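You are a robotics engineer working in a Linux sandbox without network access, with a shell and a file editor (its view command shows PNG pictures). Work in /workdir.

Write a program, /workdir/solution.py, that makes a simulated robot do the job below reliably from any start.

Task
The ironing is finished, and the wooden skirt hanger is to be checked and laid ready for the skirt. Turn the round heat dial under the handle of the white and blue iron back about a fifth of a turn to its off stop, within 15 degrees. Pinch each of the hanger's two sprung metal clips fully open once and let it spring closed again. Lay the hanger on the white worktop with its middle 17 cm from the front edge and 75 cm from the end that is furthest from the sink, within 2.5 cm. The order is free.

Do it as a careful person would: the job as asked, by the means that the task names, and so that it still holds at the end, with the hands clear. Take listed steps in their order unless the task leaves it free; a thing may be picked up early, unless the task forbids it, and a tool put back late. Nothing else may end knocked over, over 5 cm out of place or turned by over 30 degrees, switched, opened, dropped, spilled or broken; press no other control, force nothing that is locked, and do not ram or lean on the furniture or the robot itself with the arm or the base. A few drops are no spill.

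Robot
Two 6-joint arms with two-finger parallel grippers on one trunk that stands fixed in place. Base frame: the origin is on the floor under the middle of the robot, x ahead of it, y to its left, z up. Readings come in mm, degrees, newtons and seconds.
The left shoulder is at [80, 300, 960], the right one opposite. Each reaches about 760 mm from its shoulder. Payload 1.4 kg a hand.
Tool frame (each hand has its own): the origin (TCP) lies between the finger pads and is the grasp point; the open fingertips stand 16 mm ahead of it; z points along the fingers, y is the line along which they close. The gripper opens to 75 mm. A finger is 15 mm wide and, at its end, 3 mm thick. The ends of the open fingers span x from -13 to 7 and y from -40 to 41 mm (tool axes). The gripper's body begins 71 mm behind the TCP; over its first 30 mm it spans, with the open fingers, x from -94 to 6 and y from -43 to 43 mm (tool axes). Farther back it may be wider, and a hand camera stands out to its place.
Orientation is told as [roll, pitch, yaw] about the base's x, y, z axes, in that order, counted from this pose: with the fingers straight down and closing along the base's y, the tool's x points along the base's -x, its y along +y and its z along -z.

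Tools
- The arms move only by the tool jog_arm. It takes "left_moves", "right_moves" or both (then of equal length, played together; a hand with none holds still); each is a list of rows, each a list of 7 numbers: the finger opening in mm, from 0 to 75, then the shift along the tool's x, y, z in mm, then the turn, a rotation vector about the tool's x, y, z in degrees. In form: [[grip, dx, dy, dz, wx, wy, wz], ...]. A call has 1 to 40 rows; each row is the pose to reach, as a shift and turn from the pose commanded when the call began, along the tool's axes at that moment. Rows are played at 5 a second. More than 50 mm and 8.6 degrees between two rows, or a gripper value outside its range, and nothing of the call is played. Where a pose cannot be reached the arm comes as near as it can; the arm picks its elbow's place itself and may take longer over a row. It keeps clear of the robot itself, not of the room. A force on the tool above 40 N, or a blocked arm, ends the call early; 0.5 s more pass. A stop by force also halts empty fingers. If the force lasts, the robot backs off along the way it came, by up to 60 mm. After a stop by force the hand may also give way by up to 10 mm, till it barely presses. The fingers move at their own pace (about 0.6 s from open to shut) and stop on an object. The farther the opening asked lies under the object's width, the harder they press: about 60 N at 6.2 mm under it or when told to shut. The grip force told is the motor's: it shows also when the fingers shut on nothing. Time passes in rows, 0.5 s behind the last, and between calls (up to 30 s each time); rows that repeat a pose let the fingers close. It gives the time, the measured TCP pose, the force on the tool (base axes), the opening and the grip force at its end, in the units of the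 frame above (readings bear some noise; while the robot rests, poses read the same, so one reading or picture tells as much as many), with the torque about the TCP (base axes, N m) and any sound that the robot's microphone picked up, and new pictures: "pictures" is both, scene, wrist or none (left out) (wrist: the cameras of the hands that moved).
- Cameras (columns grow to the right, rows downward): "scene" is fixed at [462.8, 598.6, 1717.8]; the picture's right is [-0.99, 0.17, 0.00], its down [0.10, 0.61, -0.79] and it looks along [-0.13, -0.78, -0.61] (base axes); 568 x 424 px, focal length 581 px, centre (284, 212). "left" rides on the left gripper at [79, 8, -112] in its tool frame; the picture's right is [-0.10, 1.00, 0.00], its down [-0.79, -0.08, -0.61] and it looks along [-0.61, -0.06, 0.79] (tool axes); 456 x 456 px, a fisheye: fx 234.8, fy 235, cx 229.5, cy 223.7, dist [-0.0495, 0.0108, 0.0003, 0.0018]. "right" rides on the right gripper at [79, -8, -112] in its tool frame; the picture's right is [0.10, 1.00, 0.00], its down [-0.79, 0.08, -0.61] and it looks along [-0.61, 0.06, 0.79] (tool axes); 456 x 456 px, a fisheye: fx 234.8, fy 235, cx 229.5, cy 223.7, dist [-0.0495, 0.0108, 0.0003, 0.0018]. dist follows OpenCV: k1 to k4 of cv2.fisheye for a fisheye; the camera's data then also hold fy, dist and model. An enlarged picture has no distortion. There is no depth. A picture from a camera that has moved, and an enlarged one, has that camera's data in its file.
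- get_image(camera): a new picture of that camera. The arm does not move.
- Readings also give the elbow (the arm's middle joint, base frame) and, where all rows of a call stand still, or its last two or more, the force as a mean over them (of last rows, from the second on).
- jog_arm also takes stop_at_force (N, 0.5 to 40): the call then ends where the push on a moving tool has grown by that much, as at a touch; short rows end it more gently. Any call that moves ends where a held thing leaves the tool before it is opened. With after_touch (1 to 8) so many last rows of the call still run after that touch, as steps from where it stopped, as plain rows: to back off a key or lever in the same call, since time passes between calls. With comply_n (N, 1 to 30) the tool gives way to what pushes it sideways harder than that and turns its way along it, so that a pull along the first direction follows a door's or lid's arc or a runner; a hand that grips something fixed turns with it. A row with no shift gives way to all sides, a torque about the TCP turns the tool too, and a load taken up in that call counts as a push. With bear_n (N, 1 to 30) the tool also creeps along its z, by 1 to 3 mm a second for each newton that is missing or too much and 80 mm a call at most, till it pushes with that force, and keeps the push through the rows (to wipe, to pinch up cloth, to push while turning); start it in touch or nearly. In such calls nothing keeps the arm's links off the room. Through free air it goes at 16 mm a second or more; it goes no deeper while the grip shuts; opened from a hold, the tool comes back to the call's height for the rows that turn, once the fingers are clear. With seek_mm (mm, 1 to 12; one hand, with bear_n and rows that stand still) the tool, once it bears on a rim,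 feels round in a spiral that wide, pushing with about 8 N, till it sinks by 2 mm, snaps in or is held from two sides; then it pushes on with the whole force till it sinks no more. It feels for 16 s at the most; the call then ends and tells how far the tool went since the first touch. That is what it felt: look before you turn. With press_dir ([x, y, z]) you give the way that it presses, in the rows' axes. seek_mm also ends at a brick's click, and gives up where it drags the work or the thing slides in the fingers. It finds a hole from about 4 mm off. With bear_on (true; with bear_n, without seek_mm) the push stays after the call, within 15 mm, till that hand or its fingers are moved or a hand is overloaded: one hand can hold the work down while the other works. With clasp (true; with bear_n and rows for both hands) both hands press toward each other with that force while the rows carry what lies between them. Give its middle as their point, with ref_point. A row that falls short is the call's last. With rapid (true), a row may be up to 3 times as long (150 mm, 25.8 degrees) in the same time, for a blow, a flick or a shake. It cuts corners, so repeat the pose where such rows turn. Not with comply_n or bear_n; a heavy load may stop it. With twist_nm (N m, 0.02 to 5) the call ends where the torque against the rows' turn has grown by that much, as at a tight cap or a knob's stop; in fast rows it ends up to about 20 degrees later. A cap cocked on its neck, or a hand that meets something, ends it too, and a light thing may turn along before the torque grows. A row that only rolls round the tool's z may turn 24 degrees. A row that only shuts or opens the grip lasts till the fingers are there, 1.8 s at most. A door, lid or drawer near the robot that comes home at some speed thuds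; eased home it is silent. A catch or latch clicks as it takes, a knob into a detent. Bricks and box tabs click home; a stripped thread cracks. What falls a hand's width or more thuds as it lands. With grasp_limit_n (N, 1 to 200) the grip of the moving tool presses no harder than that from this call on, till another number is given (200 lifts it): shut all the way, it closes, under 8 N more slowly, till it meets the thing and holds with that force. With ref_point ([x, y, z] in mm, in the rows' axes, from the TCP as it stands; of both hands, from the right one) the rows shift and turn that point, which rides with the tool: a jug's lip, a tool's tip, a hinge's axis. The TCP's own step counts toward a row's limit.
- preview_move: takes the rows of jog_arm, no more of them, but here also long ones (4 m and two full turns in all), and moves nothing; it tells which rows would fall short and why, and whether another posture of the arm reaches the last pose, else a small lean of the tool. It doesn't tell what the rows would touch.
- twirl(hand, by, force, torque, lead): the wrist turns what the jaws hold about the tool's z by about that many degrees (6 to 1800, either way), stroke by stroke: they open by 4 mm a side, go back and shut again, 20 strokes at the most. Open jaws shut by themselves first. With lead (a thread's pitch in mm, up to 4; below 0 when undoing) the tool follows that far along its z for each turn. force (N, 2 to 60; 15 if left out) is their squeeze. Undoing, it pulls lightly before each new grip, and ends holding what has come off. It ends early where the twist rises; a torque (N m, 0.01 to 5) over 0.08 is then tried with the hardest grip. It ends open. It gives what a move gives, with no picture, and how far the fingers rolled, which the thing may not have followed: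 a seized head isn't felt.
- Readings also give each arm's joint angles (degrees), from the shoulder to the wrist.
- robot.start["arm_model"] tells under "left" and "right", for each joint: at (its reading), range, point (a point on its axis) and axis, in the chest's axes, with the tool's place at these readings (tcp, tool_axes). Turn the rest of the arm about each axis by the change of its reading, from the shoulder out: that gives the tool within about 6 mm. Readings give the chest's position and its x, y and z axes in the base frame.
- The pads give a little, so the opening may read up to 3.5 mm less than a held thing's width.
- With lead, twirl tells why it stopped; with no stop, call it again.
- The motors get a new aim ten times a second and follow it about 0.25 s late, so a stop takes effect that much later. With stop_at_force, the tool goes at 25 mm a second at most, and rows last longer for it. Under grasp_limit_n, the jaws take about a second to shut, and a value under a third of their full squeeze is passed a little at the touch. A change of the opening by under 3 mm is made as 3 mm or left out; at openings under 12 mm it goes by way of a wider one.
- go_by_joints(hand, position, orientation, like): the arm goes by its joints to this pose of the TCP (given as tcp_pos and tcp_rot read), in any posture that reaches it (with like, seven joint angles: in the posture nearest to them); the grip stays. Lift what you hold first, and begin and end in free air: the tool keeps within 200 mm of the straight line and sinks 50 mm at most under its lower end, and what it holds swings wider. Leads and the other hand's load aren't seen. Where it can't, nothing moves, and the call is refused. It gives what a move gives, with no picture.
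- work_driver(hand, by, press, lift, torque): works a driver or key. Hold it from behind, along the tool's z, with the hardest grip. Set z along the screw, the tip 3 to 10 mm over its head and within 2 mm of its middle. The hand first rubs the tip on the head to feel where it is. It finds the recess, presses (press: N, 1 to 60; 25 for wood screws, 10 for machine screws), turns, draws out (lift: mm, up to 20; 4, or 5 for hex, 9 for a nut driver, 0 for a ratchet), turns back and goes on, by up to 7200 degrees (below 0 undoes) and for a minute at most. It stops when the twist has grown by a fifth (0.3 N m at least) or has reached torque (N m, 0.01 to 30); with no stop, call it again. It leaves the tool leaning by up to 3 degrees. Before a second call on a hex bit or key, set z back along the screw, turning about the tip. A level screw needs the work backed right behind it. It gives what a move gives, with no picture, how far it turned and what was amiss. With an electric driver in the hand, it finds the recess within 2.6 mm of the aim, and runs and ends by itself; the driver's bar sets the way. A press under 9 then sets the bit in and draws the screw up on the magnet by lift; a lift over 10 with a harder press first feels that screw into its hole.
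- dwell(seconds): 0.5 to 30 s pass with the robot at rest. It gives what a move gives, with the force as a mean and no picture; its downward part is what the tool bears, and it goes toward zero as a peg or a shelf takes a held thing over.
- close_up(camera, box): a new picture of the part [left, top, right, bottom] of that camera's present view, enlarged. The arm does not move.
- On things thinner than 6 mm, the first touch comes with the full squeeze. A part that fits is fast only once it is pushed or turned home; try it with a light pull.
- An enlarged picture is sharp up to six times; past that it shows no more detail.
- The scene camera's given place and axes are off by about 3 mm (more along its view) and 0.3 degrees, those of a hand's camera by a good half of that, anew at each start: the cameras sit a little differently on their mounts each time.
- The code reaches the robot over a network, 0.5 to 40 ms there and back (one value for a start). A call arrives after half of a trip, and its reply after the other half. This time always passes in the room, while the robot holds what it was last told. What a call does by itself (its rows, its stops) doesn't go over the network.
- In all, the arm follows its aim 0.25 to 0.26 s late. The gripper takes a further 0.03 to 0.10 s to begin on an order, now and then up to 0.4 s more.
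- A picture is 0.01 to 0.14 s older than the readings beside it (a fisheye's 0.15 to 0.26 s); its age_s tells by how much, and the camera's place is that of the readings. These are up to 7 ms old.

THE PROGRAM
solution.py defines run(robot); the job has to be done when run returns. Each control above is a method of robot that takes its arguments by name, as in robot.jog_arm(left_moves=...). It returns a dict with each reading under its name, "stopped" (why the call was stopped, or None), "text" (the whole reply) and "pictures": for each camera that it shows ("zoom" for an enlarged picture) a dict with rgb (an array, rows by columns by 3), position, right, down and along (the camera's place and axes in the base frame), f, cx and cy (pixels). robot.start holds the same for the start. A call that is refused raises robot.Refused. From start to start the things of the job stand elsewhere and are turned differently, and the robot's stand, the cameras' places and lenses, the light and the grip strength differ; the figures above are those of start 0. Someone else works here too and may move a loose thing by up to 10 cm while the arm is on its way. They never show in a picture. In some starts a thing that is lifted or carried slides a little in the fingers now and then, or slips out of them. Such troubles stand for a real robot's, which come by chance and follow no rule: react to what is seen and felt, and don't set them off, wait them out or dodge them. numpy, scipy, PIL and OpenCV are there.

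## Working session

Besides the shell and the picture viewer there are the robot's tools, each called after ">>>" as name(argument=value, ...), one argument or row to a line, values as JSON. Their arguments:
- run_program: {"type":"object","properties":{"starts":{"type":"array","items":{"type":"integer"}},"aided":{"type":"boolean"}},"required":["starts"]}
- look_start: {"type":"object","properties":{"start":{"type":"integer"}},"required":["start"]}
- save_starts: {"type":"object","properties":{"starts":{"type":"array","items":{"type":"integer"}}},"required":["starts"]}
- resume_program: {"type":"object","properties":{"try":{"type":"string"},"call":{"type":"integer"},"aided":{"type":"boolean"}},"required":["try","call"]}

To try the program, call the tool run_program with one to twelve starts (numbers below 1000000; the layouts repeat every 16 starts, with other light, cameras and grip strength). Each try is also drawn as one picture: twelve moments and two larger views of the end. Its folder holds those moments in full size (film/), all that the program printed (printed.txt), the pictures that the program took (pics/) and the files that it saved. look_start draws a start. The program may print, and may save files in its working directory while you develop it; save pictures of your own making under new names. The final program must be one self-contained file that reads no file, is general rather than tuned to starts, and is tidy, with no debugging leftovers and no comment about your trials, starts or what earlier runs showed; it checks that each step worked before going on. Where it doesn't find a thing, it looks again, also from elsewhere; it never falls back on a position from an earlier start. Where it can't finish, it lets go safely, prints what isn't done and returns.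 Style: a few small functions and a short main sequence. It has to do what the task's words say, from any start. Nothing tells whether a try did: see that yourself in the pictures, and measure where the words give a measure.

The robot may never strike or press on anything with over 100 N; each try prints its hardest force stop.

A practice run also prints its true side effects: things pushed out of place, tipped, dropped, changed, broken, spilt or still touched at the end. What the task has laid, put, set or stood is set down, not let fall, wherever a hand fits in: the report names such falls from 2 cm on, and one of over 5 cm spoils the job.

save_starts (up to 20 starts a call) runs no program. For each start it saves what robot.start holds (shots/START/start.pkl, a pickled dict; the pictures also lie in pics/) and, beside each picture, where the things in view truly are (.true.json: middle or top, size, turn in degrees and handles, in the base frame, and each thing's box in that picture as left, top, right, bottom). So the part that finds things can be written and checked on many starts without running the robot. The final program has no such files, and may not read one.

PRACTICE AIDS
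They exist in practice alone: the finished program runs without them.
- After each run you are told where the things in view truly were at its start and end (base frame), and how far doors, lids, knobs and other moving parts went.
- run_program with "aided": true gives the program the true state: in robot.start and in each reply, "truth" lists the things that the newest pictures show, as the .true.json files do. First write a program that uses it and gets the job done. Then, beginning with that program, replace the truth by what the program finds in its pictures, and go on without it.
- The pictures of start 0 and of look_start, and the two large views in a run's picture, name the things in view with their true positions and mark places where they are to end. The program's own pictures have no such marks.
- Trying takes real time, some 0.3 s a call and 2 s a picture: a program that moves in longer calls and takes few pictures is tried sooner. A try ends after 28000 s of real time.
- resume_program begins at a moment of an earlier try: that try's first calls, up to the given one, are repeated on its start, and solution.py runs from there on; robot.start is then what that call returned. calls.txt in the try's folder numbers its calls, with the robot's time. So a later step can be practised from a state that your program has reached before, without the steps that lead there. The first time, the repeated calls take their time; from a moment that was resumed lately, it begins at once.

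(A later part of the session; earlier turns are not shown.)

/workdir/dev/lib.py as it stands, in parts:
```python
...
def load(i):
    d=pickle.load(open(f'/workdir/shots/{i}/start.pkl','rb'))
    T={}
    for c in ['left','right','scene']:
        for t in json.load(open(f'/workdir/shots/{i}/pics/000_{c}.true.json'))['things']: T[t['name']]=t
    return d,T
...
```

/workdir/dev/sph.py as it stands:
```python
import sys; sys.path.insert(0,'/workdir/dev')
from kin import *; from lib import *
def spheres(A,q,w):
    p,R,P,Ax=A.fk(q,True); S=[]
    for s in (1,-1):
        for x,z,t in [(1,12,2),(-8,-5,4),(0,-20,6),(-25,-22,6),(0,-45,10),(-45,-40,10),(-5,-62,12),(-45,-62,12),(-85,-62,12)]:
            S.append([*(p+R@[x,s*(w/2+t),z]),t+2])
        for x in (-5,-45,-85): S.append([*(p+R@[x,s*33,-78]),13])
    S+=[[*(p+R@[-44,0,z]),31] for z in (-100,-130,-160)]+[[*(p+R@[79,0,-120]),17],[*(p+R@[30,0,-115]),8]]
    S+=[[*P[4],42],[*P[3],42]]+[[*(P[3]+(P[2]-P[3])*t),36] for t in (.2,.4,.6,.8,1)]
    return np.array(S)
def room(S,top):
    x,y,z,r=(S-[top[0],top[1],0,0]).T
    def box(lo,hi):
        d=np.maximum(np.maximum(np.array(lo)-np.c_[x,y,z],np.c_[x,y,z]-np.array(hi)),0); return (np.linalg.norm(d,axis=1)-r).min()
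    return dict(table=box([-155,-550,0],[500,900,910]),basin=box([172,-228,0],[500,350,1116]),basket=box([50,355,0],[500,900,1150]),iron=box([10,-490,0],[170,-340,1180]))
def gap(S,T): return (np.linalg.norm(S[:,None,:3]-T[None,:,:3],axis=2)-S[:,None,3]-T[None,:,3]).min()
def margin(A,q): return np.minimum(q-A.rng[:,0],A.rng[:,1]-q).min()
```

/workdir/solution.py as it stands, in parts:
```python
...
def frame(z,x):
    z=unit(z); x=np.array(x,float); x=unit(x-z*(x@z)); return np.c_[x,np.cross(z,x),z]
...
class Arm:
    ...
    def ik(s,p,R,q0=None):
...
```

View /workdir/dev/m.png

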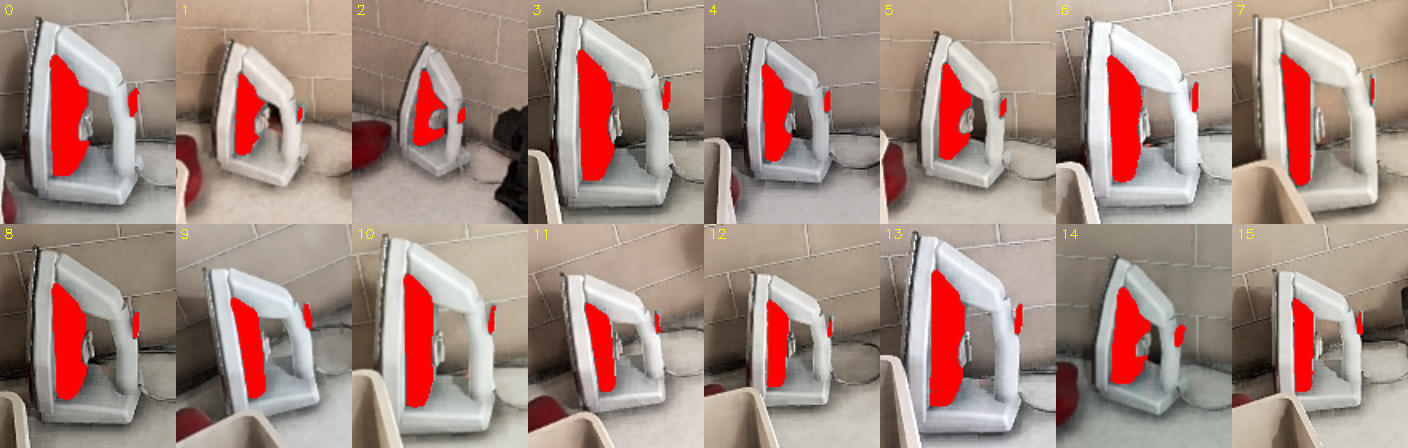

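```bash
cd /workdir; mkdir -p src
cat > src/10_base.py <<'E'
import cv2
import numpy as np
from scipy.ndimage import gaussian_filter1d, map_coordinates
from scipy.optimize import least_squares
from scipy.spatial.transform import Rotation

X, Y, Z = np.eye(3)
TOP = 910.0                                 # height of the worktop


class Trouble(Exception):
    """A step did not work."""


# ---------------------------------------------------------------- geometry

def unit(v):
    return np.asarray(v, float) / np.linalg.norm(v)


def spin(vector):
    """Rotation matrix of a rotation vector in degrees."""
    return Rotation.from_rotvec(np.asarray(vector, float), degrees=True).as_matrix()


def turn_of(matrix):
    return Rotation.from_matrix(matrix).as_rotvec(degrees=True)


def project(pic, points):
    """Pixels at which a picture shows points of the base frame."""
    d = np.asarray(points, float) - pic["position"]
    x, y, z = d @ pic["right"], d @ pic["down"], d @ pic["along"]
    if pic.get("model") == "fisheye":
        r = np.hypot(x, y) + 1e-9
        t = np.arctan2(r, z)
        scale = t * np.polyval([*pic["dist"][::-1], 1], t * t) / r
    else:
        scale = 1 / np.maximum(z, 1e-3)
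    return np.stack([pic["cx"] + pic["f"] * x * scale, pic["cy"] + pic.get("fy", pic["f"]) * y * scale], -1)


def rays(pic, pixels):
    """Unit lines of sight through pixels."""
    xy = (np.asarray(pixels, float) - [pic["cx"], pic["cy"]]) / [pic["f"], pic.get("fy", pic["f"])]
    z = np.ones_like(xy[..., :1])
    if pic.get("model") == "fisheye":
        r = t = np.linalg.norm(xy, axis=-1, keepdims=True) + 1e-9
        for _ in range(8):
            t = r / np.polyval([*pic["dist"][::-1], 1], t * t)
        xy, z = xy * np.sin(t) / r, np.cos(t)
    d = xy[..., :1] * pic["right"] + xy[..., 1:] * pic["down"] + z * pic["along"]
    return d / np.linalg.norm(d, axis=-1, keepdims=True)


def on_plane(pic, pixels, point, normal=Z):
    """Where the lines of sight through pixels meet a plane."""
    d = rays(pic, pixels)
    return pic["position"] + d * ((point - pic["position"]) @ normal / (d @ normal))[..., None]


def sample(image, pixels):
    return map_coordinates(image, [pixels[..., 1], pixels[..., 0]], order=1, cval=0.0)


def blobs(mask, least):
    """The pixels of each connected part of a mask, the largest part first."""
    _, labels, stats, _ = cv2.connectedComponentsWithStats(mask.astype(np.uint8))
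    order = 1 + np.argsort(-stats[1:, 4])
    return [np.argwhere(labels == k)[:, ::-1].astype(float) for k in order if stats[k, 4] >= least]


def channels(pic, blur=0.7):
    return cv2.GaussianBlur(pic["rgb"].astype(np.float32), (0, 0), blur).transpose(2, 0, 1)


def enlarge(robot, camera, pic, points):
    """A new, enlarged picture of the given points."""
    height, width = pic["rgb"].shape[:2]
    size = np.array([width, height])
    pixels = project(pic, points)
    half = size * np.clip((np.ptp(pixels, axis=0) / size).max(), 1 / 6, 0.9) / 2
    middle = np.clip((pixels.min(0) + pixels.max(0)) / 2, half, size - half)
    box = [int(v) for v in (*(middle - half), *(middle + half))]
    return robot.close_up(camera=camera, box=box)["pictures"]["zoom"]


def picture(robot, camera):
    return robot.get_image(camera=camera)["pictures"][camera]


E
cat > src/20_arm.py <<'E'
# -------------------------------------------------------------------- arms

JOINTS = [0, 1, 3, 4, 5, 6]                 # the third reading is a joint that these arms lack
STICTION = np.array([0.16, 0.72, 0.5, 0.5, 0.42, 0.3])     # degrees by which a moving joint trails


class Arm:
    """One arm: its kinematics, and moves that allow for the friction in its joints."""

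    def __init__(self, robot, side):
        model, chest = robot.start["arm_model"][side], np.array(robot.start["chest position"])
        self.robot, self.side, self.grip = robot, side, 75.0
        self.zero, self.range, self.axes = (np.array(model[k])[JOINTS] for k in ("at", "range", "axis"))
        self.points = np.array(model["point"])[JOINTS] + chest
        self.home = np.array(model["tcp"]) + chest, spin(turn_of(np.array(model["tool_axes"]).T))
        self.read(robot.start)
        self.aim, self.bias = self.q.copy(), np.zeros(6)

    def read(self, reply):
        self.pos = np.array(reply[f"{self.side}_tcp_pos"])
        angles = reply[f"{self.side}_tcp_rot"]
        self.rot = Rotation.from_euler("xyz", angles, degrees=True).as_matrix() * [-1, 1, -1]
        self.width = reply[f"{self.side}_grip_width"]
        self.q = self.solve(self.pos, self.rot, np.array(reply[f"{self.side}_joint angles"])[JOINTS])[0]

    def pose(self, q):
        """Position and axes of the tool at these joint angles, and the Jacobian there."""
        rot, shift, points, axes = np.eye(3), np.zeros(3), [], []
        for point, axis, step in zip(self.points, self.axes, spin(self.axes * (q - self.zero)[:, None])):
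            points.append(rot @ point + shift)
            axes.append(rot @ axis)
            shift, rot = shift + rot @ (point - step @ point), rot @ step
        pos = rot @ self.home[0] + shift
        return pos, rot @ self.home[1], np.vstack([np.radians(np.cross(axes, pos - points).T), np.transpose(axes)])

    def solve(self, pos, rot, q=(0, 40, 90, 20, 90, 0)):
        """Joint angles for a pose, and whether they reach it."""
        q = np.array(q, float)
        for _ in range(40):
            here, axes, jacobian = self.pose(q)
            error = np.r_[pos - here, turn_of(rot @ axes.T)]
            if np.linalg.norm(error) < 0.01:
                break
            step = np.linalg.solve(jacobian.T @ jacobian + 1e-3 * np.eye(6), jacobian.T @ error)
            q = np.clip(q + step / max(1, abs(step).max() / 20), *self.range.T)
        return q, np.linalg.norm(error) < 0.5

    def slack(self, pos, rot):
        """Degrees left to the nearest joint limit at a pose, or -1 out of reach."""
        q, reached = self.solve(pos, rot)
        return abs(self.range - q[:, None] - [[0, 0]] * 2 * 3).min() if reached else -1

    def send(self, aims, **options):
        """Play joint aims as rows."""
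        for first in range(0, len(aims), 40):
            part = aims[first:first + 40]
            pos, rot, _ = self.pose(self.aim)
            rows = [[self.grip, *(rot.T @ (p - pos)).tolist(), *turn_of(rot.T @ r).tolist()]
                    for p, r, _ in map(self.pose, part)]
            reply = self.robot.jog_arm(**{f"{self.side}_moves": rows}, **options)
            self.read(reply)
            self.aim = part[-1]
            DBG.reply(self, reply)
            if reply["stopped"] or np.linalg.norm(self.pos - self.pose(self.aim)[0]) > 35:
                self.aim, self.bias = self.q.copy(), np.zeros(6)
                raise Trouble(f"the {self.side} arm was held up ({reply['stopped']})")

    def follow(self, path, learn=True):
        """Go through joint angles, leading each joint by what it trails."""
        lead, last, aims = np.clip(self.aim - self.q - self.bias, -STICTION, STICTION), self.q, []
        for q in path:
            moving = abs(q - last) > 0.04
            lead = np.where(moving, np.sign(q - last) * STICTION, lead)
            last = np.where(moving, q, last)
            aims.append(np.clip(last + lead + self.bias, *(self.range + [0.3, -0.3]).T))
        before = self.q
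        self.send(aims + aims[-1:])
        if learn:
            moved = abs(self.q - before) > 0.05
            self.bias = np.clip(self.bias + np.where(moved, 0.6, 0.4) * (last - self.q), -2, 2)

    def goal(self, pos, rot, near=None):
        q, reached = self.solve(pos, rot) if near is None else self.solve(pos, rot, near)
        if not reached:
            raise Trouble(f"a pose is out of the {self.side} arm's reach")
        return q

    def swing(self, pos, rot):
        """Go to a pose by turning all joints evenly."""
        q = self.goal(pos, rot)
        poses = [self.pose(v) for v in np.linspace(self.q, q, 21)]
        pace = max(max(np.linalg.norm(a[0] - b[0]) / 25, np.linalg.norm(turn_of(a[1] @ b[1].T)) / 5)
                   for a, b in zip(poses, poses[1:]))
        self.follow(self.q + (q - self.q) * eased(20 * pace)[:, None])

    def slide(self, pos, rot=None, step=15, learn=True):
        """Go to a pose along a straight line, by about `step` mm a row."""
        turn = np.zeros(3) if rot is None else turn_of(rot @ self.rot.T)
        path = [self.q]
        for t in eased(max(np.linalg.norm(pos - self.pos) / step, np.linalg.norm(turn) / min(4, step))):
            path.append(self.goal(self.pos + t * (pos - self.pos), spin(t * turn) @ self.rot, path[-1]))
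        self.follow(path[1:], learn)

    def settle(self, pos, rot, within=1.0, step=15):
        """Slide to a pose and correct till the readings agree with it."""
        for _ in range(6):
            self.slide(pos, rot, step)
            DBG.settle(self, pos, rot)
            if np.linalg.norm(self.pos - pos) < within:
                break

    def fingers(self, opening, limit=200):
        """Open or shut the fingers with the arm at rest; gives their measured opening."""
        self.grip = float(opening)
        self.send([self.aim] * 4, grasp_limit_n=limit)
        return self.width


def eased(rows):
    """Fractions of a move, row by row, that begin and end slowly."""
    rows = int(np.ceil(rows))
    steps = np.r_[0.5, np.ones(max(rows - 1, 0)), 0.6, 0.3]
    return np.cumsum(steps) / steps.sum()


E
sed -i 's/ - \[\[0, 0\]\] \* 2 \* 3//' src/20_arm.py
cat > src/05_dbg.py <<'E'
import pickle as _pk, numpy as _np
_np.set_printoptions(precision=1,suppress=True,linewidth=170)
class DBG:
    verbose=False
    @staticmethod
    def reply(arm,o):
        DBG.last=o
        ex=[t for t in o['text'].split('\n') if not t.startswith(('time_s','left_','right_','chest','right joints','left joints'))]
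        if ex: print('TEXT',ex)
    @staticmethod
    def settle(arm,pos,rot):
        if DBG.verbose: print('   err',arm.pos-pos,'%.1f'%_np.linalg.norm(arm.pos-pos),'dq',_np.array2string(arm.q-arm.goal(pos,rot,arm.q),precision=2),'bias',_np.array2string(arm.bias,precision=2))
    @staticmethod
    def save(name,obj): _pk.dump(obj,open(name+'.pkl','wb'))
def truth(o): return {t['name']:t for t in o['truth']}
E
cat > src/30_iron.py <<'E'
# ---------------------------------------------------------------- the iron
# Its frame: the origin is the middle of the dial's face; x points to the iron's side,
# y to its tip and z out of the dial. It stands on its heel.

IRON_LEAN = 9.0                             # degrees by which the dial faces downward
DIAL_HEIGHT = 108.3
TANK_SEEN = np.array([18.9, 16.3, -20.6])   # middle of the blue tank as it shows from the side
BUTTON = np.array([0.0, 53.0, 72.0])        # middle of the blue steam button on the handle


def blueness(pic):
    r, g, b = channels(pic)
    return (np.minimum(g, b) - r) / (np.maximum(g, b) + 15) * (b > 0.8 * g)


def iron_axes(yaw):
    return spin(yaw * Z) @ np.column_stack([X, Z, -Y]) @ spin(IRON_LEAN * X)


def find_iron(pic):
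    """The iron's frame from the blue tank and button in a scene picture, or None."""
    parts = blobs(blueness(pic) > 0.13, 8)
    if len(parts) < 2:
        return None
    offsets = [iron_axes(0) @ point for point in (TANK_SEEN, BUTTON)]
    tank, button = (on_plane(pic, part.mean(0), (TOP + DIAL_HEIGHT + offset[2]) * Z)
                    for part, offset in zip(parts, offsets))
    seen, known = button - tank, offsets[1] - offsets[0]
    if abs(np.linalg.norm(seen) - np.linalg.norm(known)) > 20:
        return None
    yaw = np.degrees(np.arctan2(seen[1], seen[0]) - np.arctan2(known[1], known[0]))
    return tank - spin(yaw * Z) @ offsets[0], iron_axes(yaw)


def stylus_axes(iron, slant=46, rise=12):
    """Tool axes that reach in under the handle with the fingers' sloping edge flat on the dial."""
    return iron @ spin(rise * Z) @ spin(-slant * Y) @ np.column_stack([Z, Y, -X])


E
cat src/05_dbg.py src/10_base.py src/20_arm.py src/30_iron.py - > solution.py <<'E'
def run(robot):
    H=Arm(robot,'right')
    D,F=find_iron(robot.start['pictures']['scene']); print(D,F[:,2])
    H.slide(H.pos+(1015-H.pos[2])*Z*(H.pos[2]<1000))
    H.fingers(0)
    R=stylus_axes(F)
    H.swing(D+F@[130,30,90],R)
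    DBG.verbose=True
    out=[]
    for off in [(100,25,45),(70,25,20),(50,25,20),(50,-10,20),(30,20,25),(33,14,25)]:
        print(off); H.settle(D+F@off,R)
        p=picture(robot,'right'); z=enlarge(robot,'right',p,[D+F@[a,b,0] for a in (-40,40) for b in (-40,40)])
        out.append((p,z,H.pos,H.rot))
    DBG.save('looks',(D,F,out))
E
python3 -c "
import sys; sys.path.insert(0,'dev'); sys.path.insert(0,'.')
from sph import spheres,room,load,margin,Arm as KA
from solution import *
for i in range(16):
    d,T=load(i); D,F=find_iron(d['pictures']['scene']); t=T['steam iron heat dial']; top=T['white worktop']['top']
    A=KA(d,'right'); o=[]
    for off in [(130,30,90),(100,25,45),(70,25,20),(50,-10,20),(0,-12,15)]:
        q,e=A.ik(D+F@off,stylus_axes(F)); r=room(spheres(A,q,0),top); o.append('t%d b%d m%d'%(r['table'],r['basin'],margin(A,q)))
    print(i,D-t['pivot'],'%.1f'%(np.degrees(np.arctan2(-F[1,2],-F[0,2]))+20),o)
"
```

```text
0 [ 4.  20.1 -0.7] 26.1 ['t63 b320 m0', 't52 b269 m0', 't50 b233 m0', 't34 b219 m0', 't47 b176 m0']
1 [ 9.5 10.6 -0.7] 23.1 ['t86 b338 m0', 't73 b286 m0', 't77 b249 m3', 't54 b231 m0', 't52 b183 m9']
2 [-13.6  37.9  -0.7] 27.0 ['t68 b321 m0', 't83 b271 m0', 't88 b234 m1', 't54 b214 m3', 't52 b170 m8']
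3 [ 8.3 15.2 -0.7] 23.7 ['t68 b323 m0', 't61 b272 m0', 't58 b236 m0', 't42 b220 m0', 't51 b179 m0']
4 [-3.1 17.3 -0.7] 23.2 ['t82 b335 m0', 't85 b287 m0', 't88 b249 m3', 't54 b229 m4', 't52 b182 m9']
5 [-3.3 15.4 -0.7] 25.2 ['t69 b329 m0', 't62 b278 m0', 't58 b241 m0', 't39 b225 m0', 't45 b184 m0']
6 [ 0.1 20.3 -0.7] 22.5 ['t87 b329 m0', 't55 b277 m0', 't55 b240 m0', 't49 b225 m0', 't52 b177 m0']
7 [-3.7  9.3 -0.7] 22.3 ['t87 b338 m0', 't56 b286 m0', 't54 b250 m0', 't40 b235 m0', 't50 b189 m0']
8 [ 1.7 29.2 -0.7] 22.4 ['t87 b323 m0', 't57 b271 m0', 't54 b234 m0', 't50 b218 m0', 't50 b169 m0']
9 [ 4.7 27.7 -0.7] 21.6 ['t70 b312 m0', 't78 b275 m0', 't86 b237 m0', 't39 b217 m0', 't52 b169 m4']
10 [ 5.1 22.  -0.7] 20.6 ['t72 b318 m0', 't79 b280 m0', 't87 b242 m0', 't27 b223 m0', 't52 b174 m5']
11 [-1.2 38.7 -0.7] 20.0 ['t65 b310 m0', 't76 b270 m0', 't85 b230 m0', 't52 b208 m0', 't52 b162 m3']
12 [ 8.1 21.3 -0.7] 21.3 ['t72 b318 m0', 't79 b281 m0', 't86 b242 m0', 't44 b222 m0', 't52 b173 m4']
13 [ 7.1 14.3 -0.7] 24.1 ['t69 b331 m0', 't63 b288 m0', 't79 b251 m0', 't50 b228 m0', 't52 b181 m1']
14 [-0.1 25.  -0.7] 26.3 ['t67 b301 m0', 't56 b252 m0', 't52 b218 m0', 't34 b205 m0', 't35 b172 m0']
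15 [-2.  34.2 -0.7] 21.5 ['t73 b322 m0', 't84 b271 m2', 't88 b234 m7', 't54 b213 m9', 't52 b166 m14']
```

```bash
cd /workdir; python3 - <<'E'
s=open('src/30_iron.py').read()
s=s.replace("[18.9, 16.3","[-18.9, 16.3").replace("spin(rise * Z) @ spin(-slant * Y) @ np.column_stack([Z, Y, -X])","spin(-rise * Z) @ spin(slant * Y) @ np.column_stack([Z, -Y, X])")
s=s.replace("x points to the iron's side,\n# y to its tip and z out of the dial.","seen from the handle, x points to\n# the right, y up to the iron's tip and z out of the dial.").replace("[0.0, 53.0, 72.0]","[0.0, 55.5, 71.0]")
open('src/30_iron.py','w').write(s)
E
cat src/05_dbg.py src/10_base.py src/20_arm.py src/30_iron.py - > solution.py <<'E'
def run(robot):
    H=Arm(robot,'right')
    D,F=find_iron(robot.start['pictures']['scene']); print(D,F[:,2])
    H.slide(H.pos+(1015-H.pos[2])*Z*(H.pos[2]<1000))
    H.fingers(0)
    R=stylus_axes(F)
    H.swing(D+F@[-130,30,90],R)
    DBG.verbose=True
    out=[]
    for off in [(-100,25,45),(-70,25,20),(-50,25,20),(-50,-10,20),(-30,20,25),(-33,14,25)]:
        print(off); H.settle(D+F@off,R)
        p=picture(robot,'right'); z=enlarge(robot,'right',p,[D+F@[a,b,0] for a in (-40,40) for b in (-40,40)])
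        out.append((p,z,H.pos,H.rot))
    DBG.save('looks',(D,F,out))
E
python3 -c "
import sys; sys.path.insert(0,'dev'); sys.path.insert(0,'.')
from sph import spheres,room,load,margin,Arm as KA
from solution import *
for i in range(16):
    d,T=load(i); D,F=find_iron(d['pictures']['scene']); t=T['steam iron heat dial']; top=T['white worktop']['top']
    A=KA(d,'right'); o=[]
    for off in [(-130,30,90),(-100,25,45),(-70,25,20),(-50,-10,20),(0,-12,15)]:
        q,e=A.ik(D+F@off,stylus_axes(F)); r=room(spheres(A,q,0),top); o.append('t%d b%d m%d'%(r['table'],r['basin'],margin(A,q)))
    print(i,D-t['pivot'],'%.1f'%(np.degrees(np.arctan2(-F[1,2],-F[0,2]))+20),o)
"
```

```text
0 [ 0.8 -9.  -0.7] 1.2 ['t82 b59 m21', 't84 b26 m27', 't88 b21 m31', 't54 b35 m33', 't52 b83 m39']
1 [  5.  -18.8  -0.7] -0.5 ['t82 b47 m9', 't84 b17 m15', 't88 b21 m19', 't54 b40 m21', 't52 b79 m26']
2 [-16.3   8.6  -0.7] 2.5 ['t82 b82 m1', 't84 b47 m7', 't88 b35 m12', 't54 b42 m14', 't52 b79 m20']
3 [  3.8 -13.7  -0.7] -1.2 ['t82 b45 m14', 't84 b14 m19', 't88 b17 m23', 't54 b36 m25', 't52 b76 m30']
4 [ -7.8 -11.6  -0.7] -1.6 ['t82 b55 m7', 't84 b24 m13', 't88 b23 m17', 't54 b39 m19', 't52 b85 m24']
5 [ -7.  -13.6  -0.7] 0.4 ['t82 b63 m15', 't84 b30 m20', 't88 b28 m25', 't54 b43 m27', 't52 b90 m32']
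6 [-4.9 -8.6 -0.7] -2.0 ['t82 b50 m17', 't84 b20 m23', 't88 b18 m27', 't54 b35 m30', 't52 b81 m36']
7 [ -8.8 -19.6  -0.7] -2.4 ['t82 b53 m18', 't84 b24 m24', 't88 b28 m28', 't54 b46 m31', 't52 b87 m37']
8 [-3.3  0.1 -0.7] -1.9 ['t82 b50 m16', 't84 b19 m22', 't88 b12 m26', 't54 b27 m29', 't52 b76 m35']
9 [-0.6 -1.4 -0.7] -2.2 ['t82 b45 m10', 't84 b15 m16', 't88 b10 m20', 't54 b26 m23', 't52 b74 m29']
10 [-0.9 -6.5 -0.7] -4.5 ['t82 b36 m8', 't84 b7 m14', 't88 b10 m19', 't54 b30 m21', 't52 b69 m27']
11 [-7.3  9.7 -0.7] -3.7 ['t82 b45 m13', 't84 b16 m19', 't88 b8 m23', 't54 b21 m26', 't52 b68 m32']
12 [ 2.6 -7.7 -0.7] -2.8 ['t82 b40 m10', 't84 b10 m16', 't88 b11 m21', 't54 b30 m23', 't52 b71 m29']
13 [  2.7 -14.3  -0.7] -1.4 ['t82 b45 m12', 't84 b15 m18', 't88 b18 m23', 't54 b37 m25', 't52 b77 m31']
14 [-3.2 -4.3 -0.7] 1.9 ['t82 b66 m28', 't84 b32 m33', 't88 b24 m37', 't54 b36 m39', 't52 b81 m44']
15 [-7.4  5.1 -0.7] -2.6 ['t81 b49 m0', 't84 b20 m3', 't88 b13 m8', 't54 b25 m10', 't52 b73 m15']
```

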